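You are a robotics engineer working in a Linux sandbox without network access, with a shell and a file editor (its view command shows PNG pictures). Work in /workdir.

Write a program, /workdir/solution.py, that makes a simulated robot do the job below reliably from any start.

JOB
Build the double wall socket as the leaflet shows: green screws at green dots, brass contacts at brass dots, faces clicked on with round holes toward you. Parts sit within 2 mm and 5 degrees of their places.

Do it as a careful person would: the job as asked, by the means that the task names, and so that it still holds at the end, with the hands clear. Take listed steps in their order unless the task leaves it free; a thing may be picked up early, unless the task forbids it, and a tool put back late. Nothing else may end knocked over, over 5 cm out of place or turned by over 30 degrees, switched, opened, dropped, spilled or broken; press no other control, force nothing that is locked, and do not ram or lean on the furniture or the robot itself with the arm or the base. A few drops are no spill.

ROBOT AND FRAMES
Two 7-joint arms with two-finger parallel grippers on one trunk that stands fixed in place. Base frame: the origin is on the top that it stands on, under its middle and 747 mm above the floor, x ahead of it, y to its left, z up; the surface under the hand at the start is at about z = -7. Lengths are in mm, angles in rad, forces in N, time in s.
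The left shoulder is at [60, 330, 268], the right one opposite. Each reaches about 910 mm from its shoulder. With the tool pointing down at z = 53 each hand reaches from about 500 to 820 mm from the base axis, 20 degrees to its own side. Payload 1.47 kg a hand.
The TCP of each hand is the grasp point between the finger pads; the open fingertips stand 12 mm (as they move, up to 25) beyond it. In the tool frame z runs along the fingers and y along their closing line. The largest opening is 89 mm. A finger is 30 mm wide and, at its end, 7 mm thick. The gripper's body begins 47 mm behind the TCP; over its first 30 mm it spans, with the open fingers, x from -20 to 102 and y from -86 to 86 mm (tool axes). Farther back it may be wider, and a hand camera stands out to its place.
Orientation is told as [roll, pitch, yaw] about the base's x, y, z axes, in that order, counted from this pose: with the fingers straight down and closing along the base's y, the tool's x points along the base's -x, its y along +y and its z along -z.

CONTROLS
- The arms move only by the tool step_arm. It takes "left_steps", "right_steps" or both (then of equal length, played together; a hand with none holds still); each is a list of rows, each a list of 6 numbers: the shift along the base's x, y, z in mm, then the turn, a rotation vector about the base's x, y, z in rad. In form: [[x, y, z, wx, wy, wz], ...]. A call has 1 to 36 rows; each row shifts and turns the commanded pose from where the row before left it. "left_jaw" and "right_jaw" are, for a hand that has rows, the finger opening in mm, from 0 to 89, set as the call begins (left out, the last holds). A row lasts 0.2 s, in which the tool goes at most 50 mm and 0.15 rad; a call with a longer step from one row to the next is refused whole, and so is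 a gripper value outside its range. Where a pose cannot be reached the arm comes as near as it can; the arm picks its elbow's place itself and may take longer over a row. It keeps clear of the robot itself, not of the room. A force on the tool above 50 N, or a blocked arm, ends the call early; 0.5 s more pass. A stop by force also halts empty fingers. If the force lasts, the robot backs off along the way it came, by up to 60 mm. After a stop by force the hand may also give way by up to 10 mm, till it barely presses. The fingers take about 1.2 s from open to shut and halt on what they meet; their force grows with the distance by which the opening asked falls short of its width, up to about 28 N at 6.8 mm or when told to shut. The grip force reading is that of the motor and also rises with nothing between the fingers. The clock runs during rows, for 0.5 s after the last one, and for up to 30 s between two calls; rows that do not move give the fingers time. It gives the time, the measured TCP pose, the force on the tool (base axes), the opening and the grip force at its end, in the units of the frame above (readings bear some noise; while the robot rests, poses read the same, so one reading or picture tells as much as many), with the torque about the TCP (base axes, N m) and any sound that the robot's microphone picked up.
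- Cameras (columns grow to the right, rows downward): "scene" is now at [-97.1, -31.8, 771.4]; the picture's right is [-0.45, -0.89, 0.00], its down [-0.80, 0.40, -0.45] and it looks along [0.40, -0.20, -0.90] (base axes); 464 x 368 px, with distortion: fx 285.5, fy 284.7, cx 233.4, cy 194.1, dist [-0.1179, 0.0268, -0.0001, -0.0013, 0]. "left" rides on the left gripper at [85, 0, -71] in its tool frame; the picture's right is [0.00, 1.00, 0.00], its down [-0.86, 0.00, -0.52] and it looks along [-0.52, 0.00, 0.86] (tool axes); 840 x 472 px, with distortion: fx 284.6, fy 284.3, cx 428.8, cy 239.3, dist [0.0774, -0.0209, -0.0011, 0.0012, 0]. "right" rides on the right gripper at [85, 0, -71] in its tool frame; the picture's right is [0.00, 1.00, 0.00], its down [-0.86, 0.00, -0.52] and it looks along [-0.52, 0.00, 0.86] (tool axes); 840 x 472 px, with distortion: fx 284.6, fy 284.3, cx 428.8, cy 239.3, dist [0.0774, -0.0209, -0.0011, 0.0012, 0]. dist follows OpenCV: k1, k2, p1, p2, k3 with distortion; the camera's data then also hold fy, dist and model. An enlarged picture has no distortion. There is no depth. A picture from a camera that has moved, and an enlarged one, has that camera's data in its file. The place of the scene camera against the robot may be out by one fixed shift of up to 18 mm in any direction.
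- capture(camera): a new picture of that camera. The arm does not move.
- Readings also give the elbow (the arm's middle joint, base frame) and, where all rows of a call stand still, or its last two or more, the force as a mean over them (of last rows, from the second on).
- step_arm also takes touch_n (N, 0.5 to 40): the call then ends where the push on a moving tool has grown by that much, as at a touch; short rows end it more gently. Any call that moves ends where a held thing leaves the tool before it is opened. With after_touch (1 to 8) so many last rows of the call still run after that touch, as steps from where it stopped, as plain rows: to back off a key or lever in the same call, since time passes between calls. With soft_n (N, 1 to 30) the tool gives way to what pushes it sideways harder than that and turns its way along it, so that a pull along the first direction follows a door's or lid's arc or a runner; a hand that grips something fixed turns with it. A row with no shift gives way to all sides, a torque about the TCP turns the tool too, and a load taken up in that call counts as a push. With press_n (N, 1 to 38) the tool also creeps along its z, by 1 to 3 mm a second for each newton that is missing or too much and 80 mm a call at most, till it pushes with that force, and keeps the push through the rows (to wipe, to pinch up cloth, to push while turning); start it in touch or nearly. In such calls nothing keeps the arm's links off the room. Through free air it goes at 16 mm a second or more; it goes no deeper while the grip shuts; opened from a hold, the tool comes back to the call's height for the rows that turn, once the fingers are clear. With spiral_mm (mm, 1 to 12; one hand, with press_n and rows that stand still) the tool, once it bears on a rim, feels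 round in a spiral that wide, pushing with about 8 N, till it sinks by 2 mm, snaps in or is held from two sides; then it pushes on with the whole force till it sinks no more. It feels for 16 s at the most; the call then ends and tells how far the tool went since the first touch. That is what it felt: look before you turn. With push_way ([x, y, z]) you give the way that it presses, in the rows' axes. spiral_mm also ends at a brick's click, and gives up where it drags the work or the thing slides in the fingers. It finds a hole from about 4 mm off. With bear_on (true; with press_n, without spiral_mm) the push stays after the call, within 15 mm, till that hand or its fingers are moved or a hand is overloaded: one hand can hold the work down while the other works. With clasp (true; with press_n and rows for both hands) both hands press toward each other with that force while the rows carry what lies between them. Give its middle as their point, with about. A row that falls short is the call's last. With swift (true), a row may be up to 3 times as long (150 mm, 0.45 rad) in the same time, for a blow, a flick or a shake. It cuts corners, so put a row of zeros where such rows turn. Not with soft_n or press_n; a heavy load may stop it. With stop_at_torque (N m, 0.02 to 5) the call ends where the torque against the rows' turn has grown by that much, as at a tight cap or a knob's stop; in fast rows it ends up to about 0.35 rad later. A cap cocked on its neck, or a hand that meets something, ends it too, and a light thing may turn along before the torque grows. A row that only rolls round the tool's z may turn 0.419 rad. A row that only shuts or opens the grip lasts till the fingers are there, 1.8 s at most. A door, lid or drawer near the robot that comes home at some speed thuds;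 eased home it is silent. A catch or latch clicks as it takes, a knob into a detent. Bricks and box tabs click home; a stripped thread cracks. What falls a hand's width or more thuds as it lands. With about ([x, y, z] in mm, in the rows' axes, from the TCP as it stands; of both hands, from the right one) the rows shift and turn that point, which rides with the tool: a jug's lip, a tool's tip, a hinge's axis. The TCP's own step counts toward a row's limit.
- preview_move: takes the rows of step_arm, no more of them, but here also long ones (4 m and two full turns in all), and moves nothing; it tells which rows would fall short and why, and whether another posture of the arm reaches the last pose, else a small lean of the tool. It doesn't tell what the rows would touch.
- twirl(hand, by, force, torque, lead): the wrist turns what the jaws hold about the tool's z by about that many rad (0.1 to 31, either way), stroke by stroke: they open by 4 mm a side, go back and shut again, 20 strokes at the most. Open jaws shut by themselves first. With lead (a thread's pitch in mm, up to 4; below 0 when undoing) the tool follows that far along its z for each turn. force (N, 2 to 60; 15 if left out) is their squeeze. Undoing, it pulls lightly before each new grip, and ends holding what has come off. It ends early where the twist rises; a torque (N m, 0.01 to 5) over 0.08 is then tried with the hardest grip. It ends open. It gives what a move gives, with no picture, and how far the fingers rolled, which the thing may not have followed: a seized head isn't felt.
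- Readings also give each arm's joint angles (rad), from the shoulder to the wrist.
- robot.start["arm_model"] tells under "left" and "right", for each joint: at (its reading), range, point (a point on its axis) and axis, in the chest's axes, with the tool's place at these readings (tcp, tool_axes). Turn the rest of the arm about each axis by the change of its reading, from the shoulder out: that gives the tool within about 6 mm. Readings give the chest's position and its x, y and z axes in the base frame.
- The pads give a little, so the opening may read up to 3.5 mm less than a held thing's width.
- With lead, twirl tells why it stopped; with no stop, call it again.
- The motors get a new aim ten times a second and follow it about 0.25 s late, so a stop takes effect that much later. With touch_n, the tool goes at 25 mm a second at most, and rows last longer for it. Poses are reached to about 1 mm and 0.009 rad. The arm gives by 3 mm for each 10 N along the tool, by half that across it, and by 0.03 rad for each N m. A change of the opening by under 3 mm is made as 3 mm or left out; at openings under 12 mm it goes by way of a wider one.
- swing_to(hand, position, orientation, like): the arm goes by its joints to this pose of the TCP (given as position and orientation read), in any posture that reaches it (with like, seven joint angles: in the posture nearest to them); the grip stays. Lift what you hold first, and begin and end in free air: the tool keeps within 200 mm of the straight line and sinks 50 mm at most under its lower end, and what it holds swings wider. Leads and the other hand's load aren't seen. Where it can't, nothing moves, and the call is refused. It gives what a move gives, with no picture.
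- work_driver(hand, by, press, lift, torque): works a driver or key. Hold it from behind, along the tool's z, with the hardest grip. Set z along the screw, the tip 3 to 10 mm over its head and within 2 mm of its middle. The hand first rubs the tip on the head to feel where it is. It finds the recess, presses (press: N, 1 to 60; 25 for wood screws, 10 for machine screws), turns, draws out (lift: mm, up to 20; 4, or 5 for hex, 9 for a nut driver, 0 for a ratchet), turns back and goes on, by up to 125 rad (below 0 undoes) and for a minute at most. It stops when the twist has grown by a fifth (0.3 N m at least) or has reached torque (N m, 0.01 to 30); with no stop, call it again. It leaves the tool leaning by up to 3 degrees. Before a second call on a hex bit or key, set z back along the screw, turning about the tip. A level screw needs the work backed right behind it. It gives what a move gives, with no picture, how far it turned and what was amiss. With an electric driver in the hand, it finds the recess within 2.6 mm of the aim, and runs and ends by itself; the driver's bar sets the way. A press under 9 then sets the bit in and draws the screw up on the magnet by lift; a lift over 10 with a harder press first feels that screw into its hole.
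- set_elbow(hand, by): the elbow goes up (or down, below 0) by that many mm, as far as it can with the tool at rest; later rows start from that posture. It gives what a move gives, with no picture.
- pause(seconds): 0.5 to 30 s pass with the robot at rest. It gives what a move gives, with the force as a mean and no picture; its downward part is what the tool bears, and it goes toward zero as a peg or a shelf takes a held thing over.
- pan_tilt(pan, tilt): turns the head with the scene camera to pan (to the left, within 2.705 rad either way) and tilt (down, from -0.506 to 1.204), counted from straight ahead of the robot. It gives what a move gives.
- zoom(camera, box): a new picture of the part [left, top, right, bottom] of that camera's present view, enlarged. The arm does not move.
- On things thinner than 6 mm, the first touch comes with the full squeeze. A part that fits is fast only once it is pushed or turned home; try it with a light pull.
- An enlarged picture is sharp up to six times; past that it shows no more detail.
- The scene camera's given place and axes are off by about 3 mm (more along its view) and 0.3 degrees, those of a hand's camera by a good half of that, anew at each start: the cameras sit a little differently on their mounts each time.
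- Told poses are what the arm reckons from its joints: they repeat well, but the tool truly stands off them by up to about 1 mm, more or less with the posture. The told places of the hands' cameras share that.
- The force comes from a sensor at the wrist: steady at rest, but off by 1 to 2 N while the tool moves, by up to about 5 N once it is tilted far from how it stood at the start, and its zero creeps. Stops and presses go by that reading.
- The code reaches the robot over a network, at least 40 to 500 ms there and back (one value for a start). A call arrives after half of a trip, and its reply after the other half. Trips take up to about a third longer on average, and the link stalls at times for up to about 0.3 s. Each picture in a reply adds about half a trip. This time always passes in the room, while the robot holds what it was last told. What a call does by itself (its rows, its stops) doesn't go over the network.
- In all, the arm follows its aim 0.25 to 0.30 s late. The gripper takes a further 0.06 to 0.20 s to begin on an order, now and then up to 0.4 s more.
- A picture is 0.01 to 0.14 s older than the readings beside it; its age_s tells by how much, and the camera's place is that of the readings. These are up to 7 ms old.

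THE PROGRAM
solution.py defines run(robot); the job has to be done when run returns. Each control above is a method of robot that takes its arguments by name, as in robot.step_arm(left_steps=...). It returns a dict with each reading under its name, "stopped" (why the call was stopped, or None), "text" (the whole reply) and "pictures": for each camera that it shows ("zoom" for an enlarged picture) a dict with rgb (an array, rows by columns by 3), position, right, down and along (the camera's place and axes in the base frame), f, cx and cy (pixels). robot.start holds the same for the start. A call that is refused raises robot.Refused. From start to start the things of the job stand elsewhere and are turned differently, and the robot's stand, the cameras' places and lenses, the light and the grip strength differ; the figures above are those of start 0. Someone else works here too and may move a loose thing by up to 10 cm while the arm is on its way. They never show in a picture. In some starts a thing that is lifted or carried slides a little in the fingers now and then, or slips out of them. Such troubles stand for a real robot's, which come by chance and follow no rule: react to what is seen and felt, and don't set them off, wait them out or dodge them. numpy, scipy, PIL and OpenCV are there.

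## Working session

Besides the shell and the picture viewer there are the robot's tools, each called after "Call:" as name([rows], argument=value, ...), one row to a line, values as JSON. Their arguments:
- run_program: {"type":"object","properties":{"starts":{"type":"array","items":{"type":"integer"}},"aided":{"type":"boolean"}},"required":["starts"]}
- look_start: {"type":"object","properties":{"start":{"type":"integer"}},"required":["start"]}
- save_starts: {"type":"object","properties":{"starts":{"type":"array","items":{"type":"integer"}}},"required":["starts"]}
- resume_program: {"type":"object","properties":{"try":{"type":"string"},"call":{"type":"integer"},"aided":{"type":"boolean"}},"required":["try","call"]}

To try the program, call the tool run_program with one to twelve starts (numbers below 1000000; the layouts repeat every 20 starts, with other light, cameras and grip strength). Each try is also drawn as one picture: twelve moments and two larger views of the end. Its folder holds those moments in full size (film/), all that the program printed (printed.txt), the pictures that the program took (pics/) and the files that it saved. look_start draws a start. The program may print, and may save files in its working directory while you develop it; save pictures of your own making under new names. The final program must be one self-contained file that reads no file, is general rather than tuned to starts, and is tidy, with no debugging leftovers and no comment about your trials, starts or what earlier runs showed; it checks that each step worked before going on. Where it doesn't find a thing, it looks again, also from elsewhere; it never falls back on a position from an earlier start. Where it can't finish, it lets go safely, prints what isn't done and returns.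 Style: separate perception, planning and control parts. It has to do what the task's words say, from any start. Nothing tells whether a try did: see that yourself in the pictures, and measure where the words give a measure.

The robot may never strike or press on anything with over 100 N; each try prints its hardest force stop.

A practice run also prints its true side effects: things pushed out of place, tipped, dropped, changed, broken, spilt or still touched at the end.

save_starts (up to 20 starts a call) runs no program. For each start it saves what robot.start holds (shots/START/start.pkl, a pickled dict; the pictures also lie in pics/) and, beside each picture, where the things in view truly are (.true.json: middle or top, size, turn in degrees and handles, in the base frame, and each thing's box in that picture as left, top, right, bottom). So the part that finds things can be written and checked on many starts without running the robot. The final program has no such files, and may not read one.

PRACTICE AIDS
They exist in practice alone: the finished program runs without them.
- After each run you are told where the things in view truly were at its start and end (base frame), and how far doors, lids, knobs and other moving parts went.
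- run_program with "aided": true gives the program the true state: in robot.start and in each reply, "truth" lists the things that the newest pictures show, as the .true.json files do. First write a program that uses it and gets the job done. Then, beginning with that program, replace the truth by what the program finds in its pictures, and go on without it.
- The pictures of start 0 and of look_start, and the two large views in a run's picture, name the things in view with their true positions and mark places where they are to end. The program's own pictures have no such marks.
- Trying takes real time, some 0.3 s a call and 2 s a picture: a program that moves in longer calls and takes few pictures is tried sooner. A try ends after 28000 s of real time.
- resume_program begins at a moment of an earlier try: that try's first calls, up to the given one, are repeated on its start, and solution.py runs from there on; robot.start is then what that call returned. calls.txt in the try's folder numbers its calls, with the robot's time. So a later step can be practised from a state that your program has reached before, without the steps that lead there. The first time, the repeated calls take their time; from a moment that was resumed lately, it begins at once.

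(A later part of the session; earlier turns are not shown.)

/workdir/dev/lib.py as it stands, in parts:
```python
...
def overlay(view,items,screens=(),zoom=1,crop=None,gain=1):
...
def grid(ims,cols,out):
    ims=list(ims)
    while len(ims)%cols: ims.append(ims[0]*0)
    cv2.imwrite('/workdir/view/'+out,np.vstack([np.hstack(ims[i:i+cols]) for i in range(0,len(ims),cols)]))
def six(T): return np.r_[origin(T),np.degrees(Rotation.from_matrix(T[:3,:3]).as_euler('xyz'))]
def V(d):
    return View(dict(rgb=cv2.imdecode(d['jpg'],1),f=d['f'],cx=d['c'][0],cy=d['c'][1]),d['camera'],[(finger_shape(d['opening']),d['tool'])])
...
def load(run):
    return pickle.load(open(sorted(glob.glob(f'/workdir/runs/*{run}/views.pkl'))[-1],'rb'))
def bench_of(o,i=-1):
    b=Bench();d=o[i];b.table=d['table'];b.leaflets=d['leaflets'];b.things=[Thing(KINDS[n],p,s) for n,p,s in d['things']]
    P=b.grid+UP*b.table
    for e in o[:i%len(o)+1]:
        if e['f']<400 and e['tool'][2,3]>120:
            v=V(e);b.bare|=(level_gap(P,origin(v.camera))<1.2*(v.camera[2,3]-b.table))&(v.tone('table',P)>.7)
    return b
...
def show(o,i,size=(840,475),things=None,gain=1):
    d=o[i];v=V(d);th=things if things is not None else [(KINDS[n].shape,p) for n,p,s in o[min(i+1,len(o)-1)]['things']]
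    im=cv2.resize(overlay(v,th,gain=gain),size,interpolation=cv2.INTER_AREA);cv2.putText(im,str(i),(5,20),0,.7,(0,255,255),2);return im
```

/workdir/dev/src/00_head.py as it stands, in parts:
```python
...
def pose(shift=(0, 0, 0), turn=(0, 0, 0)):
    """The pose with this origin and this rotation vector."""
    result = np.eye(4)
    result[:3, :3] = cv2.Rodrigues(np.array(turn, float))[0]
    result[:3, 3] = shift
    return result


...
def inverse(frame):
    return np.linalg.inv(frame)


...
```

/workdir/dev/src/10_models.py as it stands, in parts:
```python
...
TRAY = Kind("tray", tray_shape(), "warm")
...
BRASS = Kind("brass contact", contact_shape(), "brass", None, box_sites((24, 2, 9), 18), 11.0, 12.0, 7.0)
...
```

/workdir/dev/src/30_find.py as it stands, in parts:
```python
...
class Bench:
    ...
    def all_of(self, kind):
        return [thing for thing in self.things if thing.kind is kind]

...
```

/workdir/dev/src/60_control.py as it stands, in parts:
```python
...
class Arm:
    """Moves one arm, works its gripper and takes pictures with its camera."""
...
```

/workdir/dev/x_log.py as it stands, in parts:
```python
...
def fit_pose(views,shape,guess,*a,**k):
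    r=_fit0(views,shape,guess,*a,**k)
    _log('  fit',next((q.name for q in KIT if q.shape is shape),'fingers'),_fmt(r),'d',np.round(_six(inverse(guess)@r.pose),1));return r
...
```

```bash
cd /workdir
for s in 10 12 7; do echo == $s; grep "<check\|!check" runs/017_start$s/log.txt | cut -c1-130; done; echo; sed -n '/>install face(0, 26/,/<install\|>install face(0, -26/p' runs/017_start10/log.txt | grep -v ">measure\|>feel\|>settle\|travel" | cut -c1-170 | sed -n '8,60p'
```

```text
== 10
 113  184.7 v50    <check None bracket rel [0.62, 25.77, 0.2, -0.2, -0.13, -0.24]
 131  229.6 v53    <check None bracket rel [0.41, -26.59, 0.01, 0.02, -0.16, -0.05]
 152  286.0 v56    <check None back rel [0.94, 25.4, 1.76, -0.15, -0.32, -0.16]
 171  331.8 v59    <check None back rel [0.96, -26.26, 1.82, 0.0, -0.32, -0.16]
 190  378.1 v63    <check None brass contact rel [1.09, 31.26, 6.35, 0.31, 0.46, -0.17]
 209  424.2 v67    <check None brass contact rel [0.48, -19.97, 5.19, -0.14, -0.59, -0.0]
 228  469.7 v71    <check None tinned contact rel [1.09, 21.04, 5.3, -0.1, -0.57, -0.05]
 247  514.7 v75    <check None tinned contact rel [-0.09, -31.4, 5.91, 0.21, 0.2, 0.09]
 276  582.3 v79    <check None face rel [1.57, 25.49, 14.56, 0.0, -0.35, -0.1]
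 303  637.6 v82    <check None face rel [0.39, -26.39, 14.33, 0.11, -0.56, -0.24]
== 12
 110  160.2 v46    <check None bracket rel [-0.08, 26.09, 0.31, -0.03, -0.07, -0.08]
 128  199.3 v49    <check None bracket rel [-0.25, -26.02, -0.09, 0.14, -0.13, 0.35]
 145  237.4 v52    <check None back rel [-0.18, 26.6, 1.79, -0.04, 0.51, -0.01]
 180  321.1 v57    <check None back rel [-0.16, -26.16, 1.83, -0.15, -0.37, 0.53]
 198  357.2 v61    <check None brass contact rel [0.07, 31.19, 5.79, 0.33, 0.02, -0.09]
 217  395.2 v65    <check None brass contact rel [0.5, -20.83, 7.07, 0.21, 0.89, 0.36]
 236  437.4 v69    <check None tinned contact rel [0.06, 21.63, 6.13, 0.06, -0.1, -0.01]
 254  477.4 v73    <check None tinned contact rel [0.74, -30.97, 5.09, -0.18, -0.94, -0.11]
== 7
 129  215.9 v50    <check None bracket rel [0.41, 26.12, 0.47, 0.02, 0.01, 0.51]
 145  246.8 v53    <check None bracket rel [0.08, -26.33, 0.12, 0.19, -0.15, 0.23]
 162  284.9 v56    <check None back rel [0.19, 26.61, 1.67, -0.13, 0.57, 0.12]
 179  321.8 v59    <check None back rel [0.62, -26.16, 1.87, -0.04, -0.36, 0.42]
 216  393.2 v71    <check None brass contact rel [0.49, 30.64, 6.26, 0.01, 0.06, -0.14]
 249  448.4 v83    <check None brass contact rel [0.57, -20.54, 6.05, 0.18, -0.16, 0.53]
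 266  485.4 v87    <check None tinned contact rel [0.54, 21.3, 6.57, 0.03, 0.36, -0.31]
 283  522.2 v91     !check the tinned contact sits 2.0 mm and 0.6 degrees off

 252  529.0 v76     <settle None tool [396.9, 543.9, 65.0, -0.11, -0.11, -117.57] off [-0.36 -0.21 -0.2 ] F [ 0.1 -0.4 -0.3] o 44.0
 253  533.0 v76     <feel False tool [398.2, 544.4, 17.9, -0.11, -0.11, -117.57] off [0.54 0.09 0.5 ] F [ 0.4 -0.3  0. ] o 44.0
 255  536.4 v76    >insert face(0, 26.0, 14.3)
 255  536.4 v76     >carry_over .
 257  544.9 v76     <carry_over [299.54, 206.85, 16.47, -0.2, 0.09, -5.57] 
 258  544.9 v77        fit face fit[299.7, 206.78, 43.48, -0.34, -0.12, -5.62] s0.80 n356 d [-0.5 -0.3 -0.6  0.1 -0.2 -0.1]
 258  544.9 v77     <measure_grip [0.51, -0.28, 27.72, -179.94, 0.23, -179.88] 
 258  544.9 v77        fit jig fit[295.7, 180.84, 2.08, 0.1, 0.14, -5.29] s0.68 n591 d [-0.3 -0.  -0.2  0.3  0.   0. ]
 258  544.9 v77        fit jig fit[295.71, 180.84, 2.08, 0.1, 0.14, -5.29] s0.68 n593 d [ 0.  0.  0.  0. -0.  0.]
 258  544.9 v77        fit bracket fit[299.12, 206.24, 2.33, -0.06, -0.1, -5.54] s0.70 n102 d [ 0.1 -0.1 -0.   0.   0.   0.1]
 258  544.9 v77        fit back fit[299.39, 207.16, 3.91, 0.04, -0.23, -5.37] s0.53 n165 d [-0.  -0.1  0.  -0.   0.   0.1]
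 258  544.9 v77        fit brass contact fit[294.39, 159.5, 7.23, -0.02, -0.43, -4.91] s0.69 n275 d [ 0.2 -0.5  0.   0.   0.   0.1]
 258  544.9 v77        fit brass contact fit[299.66, 212.32, 8.48, 0.42, 0.59, -5.14] s0.54 n56 d [-0.1  0.3 -0.  -0.  -0.  -0.1]
 258  544.9 v77        fit brass contact fit[293.06, 149.51, 7.94, 0.31, 0.34, -5.34] s0.66 n274 d [ 0.3 -0.   0.  -0.   0.  -0.1]
 258  544.9 v77        fit brass contact fit[298.7, 201.66, 7.42, 0.01, -0.42, -5.43] s0.67 n52 d [-0.  -0.2  0.   0.   0.   0. ]
 258  544.9 v77        fit bracket fit[293.8, 153.99, 2.07, 0.09, -0.18, -5.14] s0.62 n173 d [ 0.1 -0.3  0.   0.  -0.   0.1]
 258  544.9 v77        fit back fit[293.65, 154.47, 3.84, 0.08, -0.22, -5.12] s0.62 n520 d [ 0.1 -0.2  0.  -0.   0.  -0. ]
 258  544.9 v77     <measure_work None jig [295.71, 180.84, 2.08, 0.1, 0.14, -5.29] brac[1.05, 25.6] back[1.24, 26.55] bras[0.65, -21.36] bras[1.13, 31.47] tinn[0.24, -31
 259  548.1 v77     <settle None tool [299.8, 207.4, 67.4, -0.4, 0.23, -5.5] off [-0.08  0.25  0.1 ] F [ 0.2 -0.4 -0.5] o 34.0
 260  553.3 v77     <feel True tool [300.8, 206.6, 50.5, 0.0, 0.29, -5.39] off [ 0.85 -0.35  0.01] F [ 0.3 -0.7  0.3] o 34.0
 262  555.1 v78        fit face fit[299.51, 206.86, 43.12, 0.03, 0.11, -5.61] s0.77 n357 d [ 0.2  0.1 -0.3 -0.   0.1  0. ]
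 262  555.1 v78     <measure_grip [0.34, -0.19, 27.98, -179.97, 0.17, -179.89] 
 262  555.1 v78        fit jig fit[295.7, 180.9, 1.77, 0.11, 0.23, -5.31] s0.70 n579 d [-0.   0.1 -0.3  0.   0.1 -0. ]
 262  555.1 v78        fit jig fit[295.7, 180.9, 1.77, 0.1, 0.23, -5.31] s0.69 n581 d [-0. -0.  0. -0.  0. -0.]
 262  555.1 v78        fit bracket fit[299.09, 206.24, 2.01, -0.06, -0.01, -5.51] s0.69 n99 d [-0. -0. -0.  0. -0.  0.]
 262  555.1 v78        fit back fit[299.38, 207.2, 3.59, 0.04, -0.13, -5.31] s0.53 n165 d [-0.  -0.   0.  -0.   0.   0.1]
 262  555.1 v78        fit brass contact fit[294.5, 159.53, 6.91, -0.02, -0.34, -4.89] s0.69 n275 d [ 0.1 -0.   0.  -0.   0.   0. ]
 262  555.1 v78        fit brass contact fit[299.69, 212.4, 8.17, 0.42, 0.68, -5.17] s0.47 n57 d [-0.1  0.3 -0.  -0.  -0.  -0.1]
 262  555.1 v78        fit brass contact fit[293.1, 149.53, 7.63, 0.3, 0.43, -5.41] s0.66 n271 d [ 0.  -0.   0.  -0.  -0.  -0.1]
 262  555.1 v78        fit brass contact fit[298.7, 201.77, 7.1, 0.02, -0.32, -5.46] s0.66 n52 d [-0.  -0.1  0.   0.   0.   0. ]
 262  555.1 v78        fit bracket fit[293.8, 154.03, 1.75, 0.08, -0.11, -5.14] s0.62 n170 d [ 0. -0.  0. -0. -0.  0.]
 262  555.1 v78        fit back fit[293.66, 154.49, 3.53, 0.07, -0.14, -5.18] s0.60 n524 d [ 0. -0.  0. -0. -0. -0.]
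 262  555.1 v78     <measure_work None jig [295.7, 180.9, 1.77, 0.1, 0.23, -5.31] brac[1.02, 25.55] back[1.22, 26.54] bras[0.75, -21.38] bras[1.13, 31.47] tinn[0.29, -31.
 263  558.1 v78     <settle None tool [300.2, 206.6, 67.1, 0.0, 0.4, -5.39] off [ 0.18 -0.08 -0.05] F [ 0.1 -0.4 -0.3] o 34.0
 264  563.9 v78     <feel True tool [300.3, 206.5, 45.7, 0.0, 0.29, -5.39] off [ 0.45 -0.26 -0.  ] F [ 0.2 -0.6  0.8] o 34.0
 264  563.9 v78     >let_go
 266  567.5 v78    >click face@[299.81, 206.36, 17.72, 0.03, 0.11, -5.5] face(0, 26.0, 14.3)
 269  573.6 v78     <feel True tool [300.2, 206.0, 62.8, 0.0, 0.29, -5.39] off [ 0.35 -0.36  0.  ] F [ 0.1 -0.6  1.2] o 14.0
 269  573.6 v78     >press 46
 270  574.8 v78         p [300.3, 205.9, 62.7] [-0.3, -0.4, 3.0]
 271  576.0 v78         p [300.4, 205.8, 62.6] [-1.7, 0.4, 5.7]
 272  577.2 v78         p [300.3, 205.8, 62.5] [-1.6, 0.1, 9.9]
 273  578.5 v78         p [300.5, 205.8, 62.3] [-2.1, 1.0, 12.8]
 274  579.7 v78      HEARD snap
 274  579.7 v78         p [300.2, 206.1, 61.6] [-4.0, 0.8, 13.8]
 274  579.7 v78     <press True tool [300.2, 206.1, 61.6, -0.23, 0.4, -5.39] off [ 1.75 -1.06  5.3 ] F [-4.   0.8 13.8] o 14.0
 275  582.3 v78    >check face@[299.81, 206.36, 17.72, 0.03, 0.11, -5.5] face(0, 26.0, 14.3)
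 276  582.3 v79        fit jig fit[295.89, 181.0, 2.11, 0.15, 0.1, -5.3] s0.71 n720 d [ 0.2  0.1  0.3  0.  -0.1  0. ]
 276  582.3 v79        fit jig fit[295.89, 181.0, 2.11, 0.15, 0.1, -5.3] s0.71 n719 d [-0.  0.  0.  0.  0.  0.]
 276  582.3 v79        fit bracket fit[299.23, 206.28, 2.38, -0.01, -0.14, -5.4] s0.67 n141 d [-0.  -0.1 -0.   0.   0.   0.1]
 276  582.3 v79        fit back fit[299.82, 207.22, 3.97, 0.09, -0.26, -5.32] s0.21 n16 d [ 0.3 -0.1 -0.   0.   0.  -0. ]
 276  582.3 v79        fit brass contact fit[294.61, 159.73, 7.24, 0.02, -0.47, -4.85] s0.67 n278 d [-0.1  0.1 -0.  -0.   0.   0. ]
 276  582.3 v79        fit brass contact fit[299.93, 212.22, 8.54, 0.48, 0.55, -5.08] s0.00 n0 d [0. 0. 0. 0. 0. 0.]
```

```bash
cd /workdir; sed -n '/>install wall/,$p' runs/017_start10/log.txt | grep -v ">measure\|>feel\|travel" | cut -c1-170 | head -34; echo; grep -A12 ">insert tinned" runs/017_start8/log.txt | head -0; sed -n '/>install tinned/,$p' runs/017_start8/log.txt | grep "<measure\|<feel\|>settle\|!ins\|>ins" | cut -c1-230 | head -22
```

```text
 303  637.6 v82  >install wall plate(0, 0, 26.2)
 303  637.6 v82   >attempt wall plate(0, 0, 26.2)
 303  637.6 v82    >take left wall plate@[170.42, -189.24, 4.65, 10.95, 1.98, 140.72] tool[172.92, -184.76, 30.74, 10.95, 1.98, 140.72] w21.4 o35.4 c-1.31 ->[296.7, 180.4
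 306  646.3 v82     >swing [177.9, -175.81, 82.7, 169.05, -1.95, -39.27] [1.3 0.3 0.  2.2 0.2 0.6 0.4]
 307  647.9 v82     <swing None tool [178.2, -175.8, 82.8, 10.77, 1.83, 140.95] off [0. 0. 0.] F [ 0.  -0.7 -0.2] o 35.1
 307  647.9 v82     >confirm wall plate@[170.42, -189.24, 4.65, 10.95, 1.98, 140.72]
 308  647.9 v83        fit wall plate fit[169.76, -188.7, 3.37, 10.82, 2.17, 140.73] s0.91 n346 d [ 0.9 -0.2 -1.2 -0.1  0.2 -0. ]
 308  647.9 v83        looks wall plate True light:0.95 warm:0.00 table:0.00 mark 0.00
 308  647.9 v83     >settle [176.56, -175.95, 77.47, 169.18, -2.17, -39.27]
 309  651.1 v83     <settle None tool [175.9, -175.5, 77.2, 11.06, 2.29, 140.43] off [-0.35  0.25 -0.15] F [ 0.5 -1.2 -0.1] o 35.1
 310  655.2 v83     <feel True tool [172.1, -184.3, 32.0, 11.06, 2.29, 140.43] off [-0.26 -0.48  0.11] F [ 0.3 -1.1  0.7] o 35.1
 310  655.2 v83     !take the fingers meet something over a wall plate
 310  655.2 v83    !attempt the fingers meet something over a wall plate
 310  655.2 v83   >free_hand
 312  659.2 v83   >attempt wall plate(0, 0, 26.2)
 312  659.2 v83    >take left wall plate@[169.76, -188.7, 3.37, 10.82, 2.17, 140.73] tool[172.16, -184.21, 29.47, -10.82, -2.17, -39.27] w21.4 o35.4 c-1.44 ->[296.7, 180.
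 315  667.6 v83     >confirm wall plate@[169.76, -188.7, 3.37, 10.82, 2.17, 140.73]
 316  667.6 v84        fit wall plate fit[170.54, -189.21, 3.74, 10.78, 2.36, 140.81] s0.91 n341 d [-0.9 -0.   0.4 -0.   0.2  0. ]
 316  667.6 v84        looks wall plate True light:0.96 warm:0.00 table:0.00 mark 0.00
 316  667.6 v84     >settle [177.08, -176.34, 77.84, -169.22, 2.36, 140.81]
 317  670.4 v84     <settle None tool [176.9, -176.5, 77.8, -10.6, -2.12, -39.48] off [-0.08 -0.09  0.  ] F [ 0.4 -1.1 -0.2] o 35.1
 318  674.5 v84     <feel True tool [173.4, -184.4, 32.1, -10.71, -2.12, -39.48] off [ 0.32 -0.09 -0.01] F [ 0.3 -1.   0.9] o 35.1
 318  674.5 v84     !take the fingers meet something over a wall plate
 318  674.5 v84    !attempt the fingers meet something over a wall plate
 318  674.5 v84   >free_hand
 320  678.5 v84   >attempt wall plate(0, 0, 26.2)
 320  678.5 v84    >take left wall plate@[170.54, -189.21, 3.74, 10.78, 2.36, 140.81] tool[172.84, -184.68, 29.84, 10.78, 2.36, 140.81] w21.4 o35.4 c1.69 ->[296.7, 180.46
 323  686.6 v84     >confirm wall plate@[170.54, -189.21, 3.74, 10.78, 2.36, 140.81]
 324  686.6 v85        fit wall plate fit[169.85, -188.62, 3.72, 10.81, 2.15, 140.81] s0.92 n341 d [ 0.9 -0.   0.   0.  -0.2  0. ]
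 324  686.6 v85        looks wall plate True light:0.95 warm:0.00 table:0.00 mark 0.00
 324  686.6 v85     >settle [176.64, -175.89, 77.83, 169.19, -2.15, -39.19]
 325  689.7 v85     <settle None tool [176.9, -176.3, 77.5, 11.23, 2.29, 140.49] off [ 0.11 -0.2  -0.16] F [ 0.1 -1.3  0. ] o 35.1
 326  693.7 v85     <feel False tool [172.6, -184.1, 31.6, 11.34, 2.18, 140.49] off [0.31 0.   1.74] F [0.3 0.6 3.1] o 35.1
 328  697.7 v85     !take the fingers have missed a wall plate

 216  349.3 v58  >install tinned contact(0, 20.6, 5.4)
 221  353.0 v60     >settle [220.58, -191.14, 87.48, -180.0, -0.0, 172.94]
 223  358.1 v60     <feel False tool [219.8, -190.5, 39.2, -0.17, 0.0, -7.22] off [-0.77  0.64 -0.3 ] F [-0.6 -0.4  0.2] o 15.9
 225  360.6 v60    >insert tinned contact(0, 20.6, 5.4)
 228  363.2 v61     <measure_grip [-0.45, -0.03, 35.9, -179.97, -0.15, -179.86] 
 228  363.2 v61     <measure_work None jig [278.23, 18.48, 6.02, 0.04, -0.03, -7.06] brac[0.78, 25.96] back[1.54, 26.03] back[0.74, -26.61] bras[0.88, 31.72] bras[0.41, -20.93] brac[0.47, -26.3]
 228  363.2 v61     >settle [281.74, 38.86, 77.7, 179.99, 0.18, 173.16]
 230  369.9 v61     <feel True tool [281.1, 38.7, 60.6, -0.17, -0.11, -7.22] off [-0.68 -0.13  0.  ] F [-0.7 -0.3  0.4] o 4.0
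 232  371.2 v62     <measure_grip [-0.57, -0.04, 35.93, 179.99, -0.11, -179.95] 
 232  371.2 v62     <measure_work None jig [278.19, 18.72, 5.79, 0.05, -0.04, -7.05] brac[0.81, 25.89] back[1.59, 25.91] back[0.76, -26.62] bras[0.9, 31.73] bras[0.37, -20.94] brac[0.49, -26.34]
 232  371.2 v62     >settle [281.63, 38.96, 77.7, 179.93, 0.15, 172.92]
 234  377.9 v62     <feel True tool [281.0, 38.7, 60.6, -0.17, -0.11, -7.22] off [-0.55 -0.31 -0.  ] F [-0.4 -0.2  0.4] o 4.0
 236  379.2 v63     <measure_grip [-0.43, 0.07, 36.11, -179.88, -0.13, -179.93] 
 236  379.2 v63     <measure_work None jig [278.16, 18.62, 6.06, 0.06, -0.01, -7.06] brac[0.83, 25.93] back[1.6, 25.97] back[0.79, -26.62] bras[0.92, 31.72] bras[0.42, -20.94] brac[0.49, -26.33]
 236  379.2 v63     >settle [282.35, 38.8, 77.7, -179.93, 0.14, 172.96]
 238  385.6 v63     <feel True tool [282.9, 38.5, 62.7, -0.17, -0.11, -7.22] off [ 0.74 -0.36  0.01] F [-0.5 -0.1  0.8] o 4.0
 240  387.0 v64     <measure_grip [-0.35, -0.24, 36.02, -179.84, -0.15, -179.83] 
 240  387.0 v64     <measure_work None jig [278.3, 18.48, 5.81, 0.03, 0.01, -7.07] brac[0.85, 25.88] back[1.58, 25.91] back[0.75, -26.63] bras[0.9, 31.76] bras[0.41, -20.95] brac[0.47, -26.34]
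 240  387.0 v64     >settle [281.4, 39.09, 77.7, -179.87, 0.14, 172.96]
 242  393.5 v64     <feel True tool [281.3, 39.1, 60.9, -0.17, -0.11, -7.22] off [-0.13  0.21  0.  ] F [-0.7 -0.1  0.4] o 4.0
 244  394.9 v65     <measure_grip [-0.56, 0.11, 35.78, -179.89, -0.22, -179.93] 
 244  394.9 v65     <measure_work None jig [278.36, 18.57, 6.16, 0.03, -0.03, -7.05] brac[0.86, 25.9] back[1.62, 25.95] back[0.79, -26.62] bras[0.91, 31.74] bras[0.39, -20.95] brac[0.49, -26.33]
```

```bash
cd /workdir; sed -n '/>install tinned/,$p' runs/017_start8/log.txt | grep "<feel\|>settle\|!\|>take" | cut -c1-150 | sed -n '10,40p'; echo; for s in 8 19 7; do sed -n '/>install brass/,$p' runs/017_start$s/log.txt | grep "<feel True\|>insert" | cut -c1-150 | head -$((s==19?14:s==8?4:8)); done; cd dev; python3 - <<'E'
from lib import *
o=load('017_start8');p=load('017_start7')
grid([show(o,61,things=[]),show(o,62),show(o,60,things=[]),show(p,61,things=[])],2,'a.png')
E
```

```text
 240  387.0 v64     >settle [281.4, 39.09, 77.7, -179.87, 0.14, 172.96]
 242  393.5 v64     <feel True tool [281.3, 39.1, 60.9, -0.17, -0.11, -7.22] off [-0.13  0.21  0.  ] F [-0.7 -0.1  0.4] o 4.0
 244  394.9 v65     >settle [281.85, 39.38, 77.7, -179.92, 0.25, 172.93]
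 246  401.5 v65     <feel True tool [281.2, 39.3, 60.7, -0.17, -0.11, -7.22] off [-0.71 -0.14  0.  ] F [-0.6 -0.2  0.5] o 4.0
 248  402.9 v66     >settle [281.83, 38.42, 77.7, -179.72, -0.18, 173.0]
 250  409.5 v66     <feel True tool [281.6, 38.5, 61.4, -0.46, 0.11, -7.28] off [-0.26  0.03 -0.  ] F [-0.8 -0.1  0.5] o 4.0
 251  410.9 v66     !insert the tinned contact doesn't go into its seat
 251  410.9 v66    !attempt the tinned contact doesn't go into its seat
 257  421.0 v67     <feel True tool [319.6, 169.9, 34.1, -0.23, -1.49, -7.28] off [ 0.5 -0.3 -0. ] F [-0.4 -0.1  0.9] o 4.0
 259  424.1 v67    >take left tinned contact@[320.56, 169.4, -3.23, -0.53, -0.1, -7.44] tool[320.54, 169.74, 32.93, -0.53, -0.1, -7.44] w4 o16.0 c-1.5
 263  426.8 v68     >settle [320.34, 169.57, 83.52, -180.0, -0.0, 172.63]
 265  431.7 v68     <feel False tool [320.2, 169.3, 35.6, -0.29, -0.11, -7.79] off [-0.1 -0.3  0.1] F [-0.1 -0.4  0.5] o 15.9
 267  434.4 v68     !take the fingers have missed a tinned contact
 267  434.4 v68    !attempt the fingers have missed a tinned contact
 269  437.6 v68    >take left tinned contact@[320.34, 169.57, -0.64, -0.0, 0.0, -7.37] tool[320.34, 169.57, 35.52, 0.0, -0.0, 172.63] w4 o16.0 c-1.57 
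 275  445.7 v70      !confirm a tinned contact is no longer where it was
 275  445.7 v70     !take a tinned contact is no longer where it was
 275  445.7 v70    !attempt a tinned contact is no longer where it was
 284  452.5 v74    >take left tinned contact@[218.06, -221.36, 0.38, -0.0, 0.0, -7.24] tool[218.06, -221.36, 36.54, -0.0, 0.0, -7.24] w4 o16.0 c-0.94 
 290  463.3 v76     >settle [216.86, -220.77, 87.4, -180.0, -0.0, 172.85]
 292  468.6 v76     <feel False tool [216.6, -220.9, 38.7, 0.11, 0.23, -6.93] off [-0.25 -0.1  -0.75] F [-0.2 -0.4  0.6] o 15.6
 297  474.0 v77     >settle [282.47, 38.78, 77.75, -179.55, 0.02, 173.13]
 299  480.5 v77     <feel True tool [281.6, 38.9, 61.0, -0.29, -0.4, -6.88] off [-0.73  0.15 -0.  ] F [-0.5 -0.5  0.7] o 4.0
 301  481.9 v78     >settle [282.33, 38.94, 77.75, -179.46, 0.15, 173.37]
 303  488.4 v78     <feel True tool [281.3, 38.8, 60.8, -0.29, -0.23, -6.7] off [-1.01 -0.18  0.  ] F [-0.7 -0.3  0.6] o 4.0
 305  489.7 v79     >settle [283.0, 38.84, 77.75, -179.29, 0.31, 173.32]
 307  495.7 v79     <feel True tool [283.1, 38.9, 63.0, -0.92, -0.29, -6.7] off [0.26 0.06 0.  ] F [-0.1 -0.5  0.7] o 4.0
 309  497.1 v80     >settle [281.84, 38.89, 77.75, -179.23, 0.29, 173.45]
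 311  503.8 v80     <feel True tool [281.4, 39.0, 60.8, -0.92, -0.29, -6.25] off [-0.47  0.08 -0.  ] F [-0.5 -0.4  0.9] o 4.0
 313  505.1 v81     >settle [282.42, 39.59, 77.75, -179.2, 0.35, 173.54]
 315  511.7 v81     <feel True tool [281.8, 39.7, 61.1, -0.8, -0.17, -6.25] off [-0.78  0.09  0.01] F [-0.4 -0.2  0.7] o 4.0

 190  308.1 v52    >insert brass contact(0, 31.4, 5.4)
 195  319.2 v53     <feel True tool [283.1, 49.5, 49.8, 1.09, -0.11, -6.59] off [ 0.15  0.22 -0.  ] F [-0.1 -0.1  0.5] o 4.0
 208  335.1 v56    >insert brass contact(0, -20.6, 5.4)
 213  346.4 v57     <feel True tool [275.9, -1.6, 48.7, 0.17, -0.57, -6.88] off [ 0.36 -0.21  0.  ] F [-0.1 -0.1  0.7] o 4.0
 180  291.4 v48    >insert brass contact(0, 31.4, 5.4)
 185  300.5 v49     <feel True tool [308.6, -78.7, 58.9, 1.2, 0.4, 3.78] off [ 0.35 -0.3   0.  ] F [0.2 0.  0.6] o 4.0
 189  308.0 v50     <feel True tool [308.6, -78.8, 58.8, 1.2, 0.52, 3.21] off [ 0.28 -0.1   0.  ] F [-0.2 -0.3  0.9] o 4.0
 193  316.1 v51     <feel True tool [309.2, -78.9, 58.8, 1.66, 0.29, 3.78] off [ 0.24 -0.15 -0.  ] F [-0.2  0.4  0.7] o 4.0
 197  325.6 v52     <feel True tool [306.8, -79.4, 48.6, 1.6, 0.0, 3.67] off [-0.55 -0.29  0.  ] F [-1.2  0.1  0.6] o 4.0
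 209  340.9 v55    >insert brass contact(0, -20.6, 5.4)
 214  351.7 v56     <feel True tool [310.7, -131.5, 49.2, 0.63, 0.52, 4.13] off [-0.04 -0.23 -0.  ] F [0.3 0.  0.8] o 4.0
 226  367.5 v59    >insert tinned contact(0, 20.6, 5.4)
 231  376.7 v60     <feel True tool [309.2, -90.2, 58.7, 0.97, 0.11, 3.72] off [-0.01 -0.21  0.  ] F [-0.1  0.2  0. ] o 4.0
 235  385.3 v61     <feel True tool [307.1, -90.5, 55.9, 1.38, -0.8, 3.72] off [-1.4  -0.36 -0.  ] F [-2.1  0.5  1.9] o 4.0
 239  393.8 v62     <feel True tool [307.0, -90.0, 55.9, 1.32, -1.32, 3.72] off [-1.06  0.01 -0.  ] F [-2.3  0.6  1.5] o 4.0
 243  403.4 v63     <feel True tool [306.1, -90.3, 50.0, 1.49, -2.29, 3.21] off [-0.5  -0.49  0.  ] F [-1.2 -0.6  0.5] o 4.0
 259  432.7 v66    >insert tinned contact(0, -31.4, 5.4)
 266  456.2 v67     <feel True tool [313.2, -142.6, 57.8, 0.17, 0.23, 3.5] off [ 0.5  -0.05 -0.  ] F [-0.3 -0.3  0.5] o 4.0
 208  373.9 v69    >insert brass contact(0, 31.4, 5.4)
 213  389.8 v70     <feel True tool [321.4, -0.1, 44.8, 0.4, -0.69, -7.68] off [ 0.12 -0.07  0.  ] F [0.5 0.2 0.5] o 4.1
 241  428.9 v81    >insert brass contact(0, -20.6, 5.4)
 246  445.0 v82     <feel True tool [315.1, -52.7, 44.9, 0.4, 0.17, -7.39] off [ 0.07 -0.31  0.  ] F [-0.3  2.1  3.3] o 4.1
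 258  466.8 v85    >insert tinned contact(0, 20.6, 5.4)
 263  482.0 v86     <feel True tool [321.3, -11.0, 48.9, 0.69, 1.49, -7.79] off [ 0.07 -0.01  0.  ] F [0.3 1.  2.4] o 4.1
 275  503.7 v89    >insert tinned contact(0, -31.4, 5.4)
 280  518.7 v90     <feel True tool [313.4, -63.1, 47.8, 0.92, 0.69, -7.73] off [-0.11 -0.18 -0.  ] F [0.6 0.8 0.2] o 4.1
```

View /workdir/view/a.png

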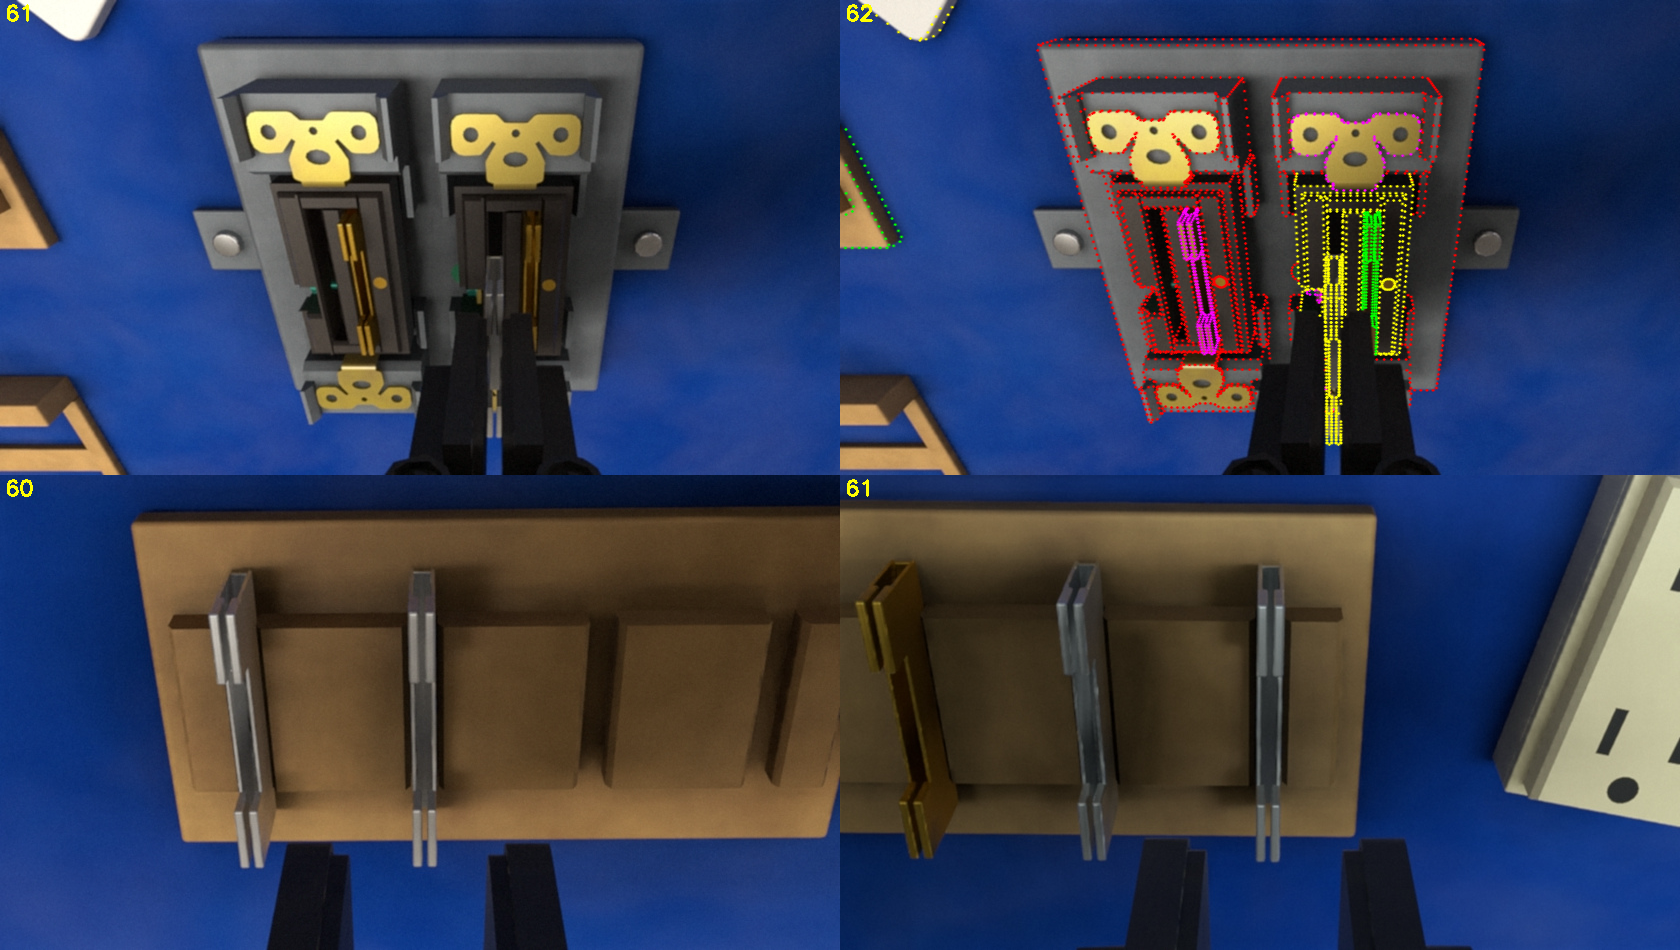

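```bash
cd /workdir/dev; head -c 2500 dims.py; grep "v59 \|v60 " ../runs/017_start8/log.txt | grep "fit \|looks" | cut -c1-150;  grep "v60 \|v61 \|v62 \|v63 " ../runs/017_start7/log.txt | grep "fit \|looks" | cut -c1-150; python3 - <<'E'
from lib import *
o=load('017_start8')
v=V(o[60]);b=bench_of(o,61);tr=b.all_of(TRAY)[0]
f=fit_pose([V(o[59])],TRAY.shape,tr.pose,(1,1,1,.01,.01,.01));print(six(f.pose),f.support)
ims=[]
for y in (15,45,-15,-45):
    g=fit_pose([v],BRASS.shape,f.pose@pose((0,y,0)),(1.5,1.5,.02,.002,.002,.02),[(TRAY.shape,f.pose)]);print(six(inverse(f.pose)@g.pose),g.support)
    if g.support>.4: ims.append(overlay(v,[(BRASS.shape,g.pose),(TRAY.shape,f.pose)],crop=(420,900),gain=1.5))
grid(ims,len(ims),'a.png')
E
```

```text
from lib import *
from types import SimpleNamespace as NS
def jig(p):
    blk=prism([(p.bi,0),(p.bi,p.bh-p.bcz),(p.bi+p.bc,p.bh),(p.bo,p.bh),(p.bo,0)],1,(-p.bw,p.bw))
    ear=prism([(p.ei,p.bh),(p.ei,p.e1),(p.et,p.e2),(p.bw,p.e2),(p.bw,p.bh)],0,(p.ex,p.bo))
    gd=prism([(p.gi,0),(p.gi,p.g1),(p.gt,p.g2),(p.go,p.g2),(p.go,0)],0,(p.gx,p.bi))
    pad=block((p.gx,p.bi),(p.pi,p.gi),(0,p.ph))
    nest=mirrored([blk,*mirrored([ear,gd,pad],1)],0)
    return Shape([block(p.X,p.Y,(-p.T,0))]+[s+[0,y,0] for y in(26,-26) for s in nest],[ring((p.dx,y-p.dy,p.dz),p.dr) for y in (26,-26)],2.5)
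JP=dict(bi=35,bh=19.3,bc=3,bcz=3,bo=57,bw=21,ei=17.3,e1=22.3,et=20,e2=25.5,ex=43,gi=17.7,g1=5,gt=20.5,g2=8,go=21.5,gx=19,pi=9,ph=1.3,X=65,Y=61,T=12,dx=9,dy=17,dz=.1,dr=4.2)
def back(p):
    s=[block((-p.L,p.L),(p.s2,p.W),(0,p.h)),block((p.n2,p.L),(-p.W,-p.ny),(0,p.h)),block((-p.L,p.n1),(-p.W,-p.ny),(0,p.h)),block(p.L,(-p.ny,-p.s2),(0,p.h)),block(p.sl,p.s2,(0,p.fl))]
    s+=mirrored([block((p.sl,p.L),p.s2,(0,p.h)),bevelled((p.sl,p.l),(-p.s2,p.s2),(p.h,p.H),(p.c,p.b,0,0))],0)
    s+=[bevelled((-p.sl,p.sl),(-p.s1,p.s1),(p.fl,p.H),(0,0,p.c,p.c)),bevelled((-p.l,p.l),(p.s2,p.w),(p.h,p.H),(p.b,p.b,p.c,p.b)),
        bevelled((-p.l,p.l),(-p.ny,-p.s2),(p.h,p.H),(0,0,p.c,0)),bevelled((-p.l,p.n1),(-p.w,-p.ny),(p.h,p.H),(p.b,p.b,p.b,0)),bevelled((p.n2,p.l),(-p.w,-p.ny),(p.h,p.H),(p.b,p.b,p.b,0))]
    return Shape(s,[ring((0,p.dy,p.H+.1),p.dr)])
BP=dict(L=31.5,W=17,h=13,H=16,l=29.7,w=15.2,s1=3.2,s2=7.8,sl=24.4,c=1.2,b=1.1,n1=2.2,n2=13.7,ny=9.5,fl=3,dy=11,dr=2.2)
def face(p):
    m=[]
    for x in(0,p.pit): m+=[ring((p.hx+x,0,p.H+.1),p.hr),rectangle((p.sx+x,p.sy,p.H+.1),p.l1,p.sw),rectangle((p.sx+x,-p.sy,p.H+.1),p.l2,p.sw)]
    return Shape([block(p.L,p.W,(0,p.h)),bevelled((-p.l,p.l),(-p.w,p.w),(p.h,p.H),[p.b]*4)],m)
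FP=dict(L=31.5,W=17,h=12.5,H=18.5,l=29.3,w=14.7,b=1.2,hx=-23,hr=2.7,sx=-12.5,sy=6.3,l1=4.4,l2=3.5,sw=1.1,pit=30)
def bracket(p):
    zs=(p.H-p.t,p.H)
    neck=prism([(p.n0,6.6),(p.n0+1,p.nw-.3),(p.n1,p.nw),(p.n2,p.n3),(p.n4,2.9),(p.n4,-2.9),(p.n2,-p.n3),(p.n1,-p.nw),(p.n0+1,.3-p.nw),(p.n0,-6.6)],2,zs)
    ear=prism([(p.n4,2.9),(p.L,p.e0),(p.L,p.W-3),(p.L-.9,p.W-.9),(p.L-3,p.W),(p.e1+3,p.W),(p.e1+.9,p.W-.9),(p.e1,p.W-3),(p.e1,p.e2),(p.e3,3.0)],2,zs)
    s=[block(p.li,p.w,(0,p.t)),*mirrored([block((p.li,p.li+p.t),p.w,(0,p.H)),block((p.li+p.t,p.n0),p.w,zs),neck,*mirrored([ear],1)],0)]
    s+=[block((p.t0,p.t1),(-p.ty,-p.w),(0,p.t)),block((p.t0,p.t1),(-p.ty-p.t,-p.ty),(0,p.th))]
    c=(p. 220  353.0 v59        fit tray fit[225.25, -176.62, -0.76, -0.06, 0.04, -7.01] s0.52 n496 d [ 0.4 -0.1  0.1 -0.1  0.   0.1]
 220  353.0 v59        looks tray True warm:0.93 warm:0.93 table:0.00 mark 0.00
 221  353.0 v60        fit brass contact fit[220.49, -191.13, 3.32, -0.05, 0.62, -7.06] s0.71 n442 d [-1.3  0.2  3.1 -0.   0.6  0.3]
 221  353.0 v60        looks tinned contact True silver:0.99 warm:0.06 table:0.00 mark 0.00
 187  346.4 v60        fit tray fit[256.38, -225.35, -5.05, 0.17, -0.28, 171.91] s0.47 n508 d [ 1.  -1.5  1.9  0.2 -0.3  0.1]
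 187  346.4 v60        looks tray True warm:0.90 warm:0.90 table:0.00 mark 0.00
 188  346.4 v61        fit brass contact fit[252.91, -270.21, -0.66, 0.52, 0.62, 172.0] s0.75 n420 d [-2.1  1.4  1.6  0.5  0.6 -0.4]
 188  346.4 v61        looks brass contact False brass:0.10 warm:0.01 table:0.00 mark 0.00
 189  346.4 v62        fit brass contact fit[253.24, -270.36, 1.11, 0.67, 5.85, 172.05] s0.71 n421 d [-2.4  1.5  3.3  0.7  5.8 -0.3]
 189  346.4 v62        looks brass contact False brass:0.07 warm:0.00 table:0.01 mark 0.00
[ 225.26 -176.62   -0.79   -0.05    0.02   -7.01] 0.49355264037650176
[-0.57 18.01  0.   -0.   -0.    0.12] 0.09299363427987395
[ 1.05 44.44 -0.    0.    0.    0.06] 0.1292992808347886
[ -0.73 -15.03  -0.     0.03  -0.01  -0.04] 0.6652656593653264
[ -0.66 -45.22  -0.    -0.02  -0.01  -0.02] 0.6424940394806603
```

View /workdir/view/a.png

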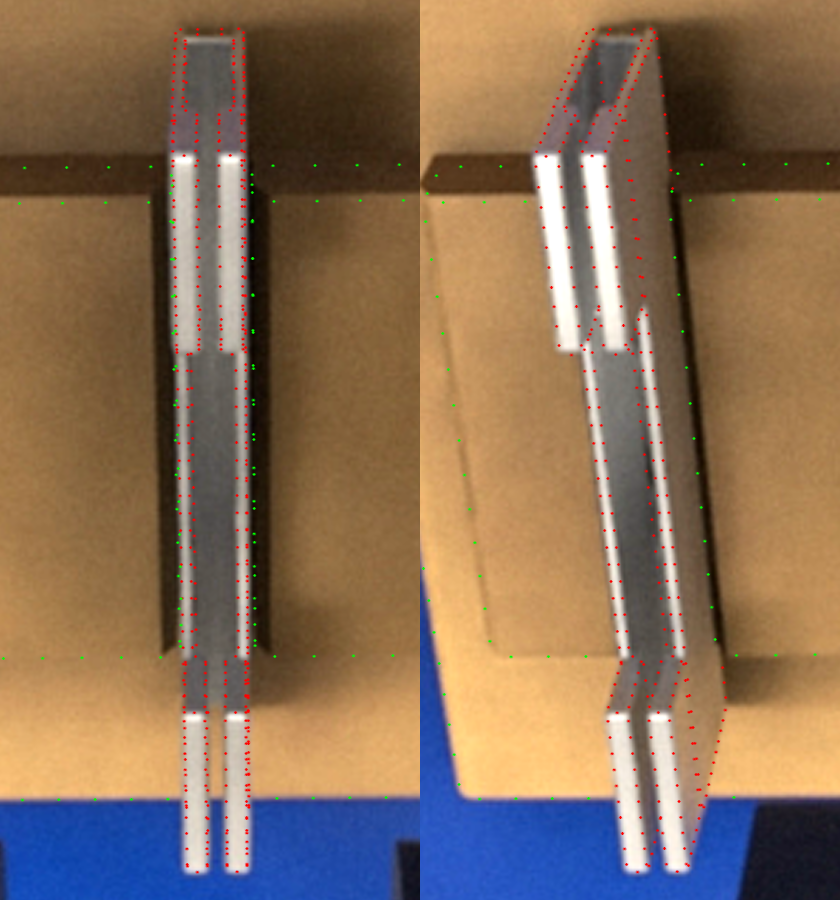

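```bash
cd /workdir/dev; sed -n '/^def contact/,$p' dims.py | cut -c1-260
```

```text
def contact(p):
    s=[block(p.L,(p.wi,p.w),(0,p.h)),*mirrored([block((p.p0,p.L),(p.a,p.b),(p.h,p.H))],0)]
    return Shape([block(p.L,p.wi,(0,.8)),*mirrored(s,1)],spacing=1.2)
CP=dict(L=24,w=2,wi=1.3,h=12,H=18,p0=12,a=.45,b=1.7)
def plate(p):
    r=p.r;k=r*.293
    side=prism([(-p.L,p.o),(-p.L,p.W-r),(k-p.L,p.W-k),(r-p.L,p.W),(p.L-r,p.W),(p.L-k,p.W-k),(p.L,p.W-r),(p.L,p.o)],2,(0,p.H))
    return Shape([block(p.l,p.i,(0,p.H)),*mirrored([block((p.l,p.L),p.o,(0,p.H))],0),*mirrored([side],1)],spacing=3)
PP=dict(L=60,W=58,H=5.5,r=6,o=41.5,i=10.5,l=30)
def refine(make,P,groups,fixed=(),iters=4,sd=1.0,spread=[1,1,1,.01,.01,.01]):
    """groups: list of [view,pose,screens]; per-view poses are free within a prior about a shared estimate"""
    P=dict(P);P0=dict(P);keys=[k for k in P if k not in fixed]
    for it in range(iters):
        sh=make(NS(**P));pts,tan=sh.edges;dP=[]
        for k in keys:
            q,qt=make(NS(**{**P,k:P[k]+.004})).edges;tree=cKDTree(q);d,i=tree.query(pts);dP.append(np.where(d[:,None]<.02,(q[i]-pts)/.004,0))
        A=np.eye(len(keys))/sd**2*3;b=A@np.array([P0[k]-P[k] for k in keys]);sup=[]
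        wid=[.45,.3,.2,.15,.13,.13,.13][it]
        for g in groups:
            v,T,scr=g[:3];f=fit_pose([v],sh,T,spread,scr,trials=40);g[3:]=[f];sup.append(f.support)
            sc=EdgeScan(v,sh,f.pose,scr,2,5000);aim,w=[a[0] for a in sc.match(np.zeros((1,6)),wid)]
            Jp=np.stack([((v.project(apply(f.pose,(pts+.01*d)[sc.chosen]))-sc.pixels)*sc.normals).sum(1)/.01 for d in dP],1);J=sc.jacobian
            H=np.linalg.inv(J.T@(w[:,None]*J)+np.diag(6/np.array(spread)**2));B=Jp.T@(w[:,None]*J)
            A+=Jp.T@(w[:,None]*Jp)-B@H@B.T;b+=Jp.T@(w*aim)-B@H@(J.T@(w*aim))
        for k,d in zip(keys,np.linalg.solve(A,b)):P[k]+=d
    print({k:round(float(v),2) for k,v in P.items()});print('support',np.array(sup));S=np.array([six(g[3].pose) for g in groups]);print(' mean',S.mean(0),'sd',S.std(0))
    return P,make(NS(**P))
if __name__=='__main__':
    D=pickle.load(open('metro_fixed.pkl','rb'));r=np.radians;ims=[]
    def V(name,hand): return [View(d['pic'],camera_pose(d['pic'])) for d in D if d['name']==name and d.get('hand')==hand]
    for name,hand,make,P,T,fixed in [('jig','left',jig,JP,flat_pose([277.2,19,5.8],-.124),()),('back2','left',back,BP,flat_pose([390,343,-6],r(95)),('L',)),('face','left',face,FP,flat_pose([148,71,-6],r(-144)),('L',)),
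          ('br','left',bracket,KP,flat_pose([308,239,-6],r(-168)),('L',)),('tray','right',contact,CP,flat_pose([226,-161,3.5],r(-7)),('L',)),('plate','right',plate,PP,flat_pose([269,-321,-2.5],r(154)),('L',))]:
        vs=V(name,hand);t=time.time();f=fit_pose(vs[:5],make(NS(**P)),T,[1.5,1.5,1.5,.005,.005,.02]);print(name,six(f.pose),f.support,f.count,time.time()-t)
        G=[[v,f.pose,()] for v in vs];P,sh=refine(make,P,G,fixed,6)
        ims+=[overlay(g[0],[(sh,g[3].pose)],crop=(660,500)) for g in G[2:3]]
    grid(ims,3,'a.png')
```

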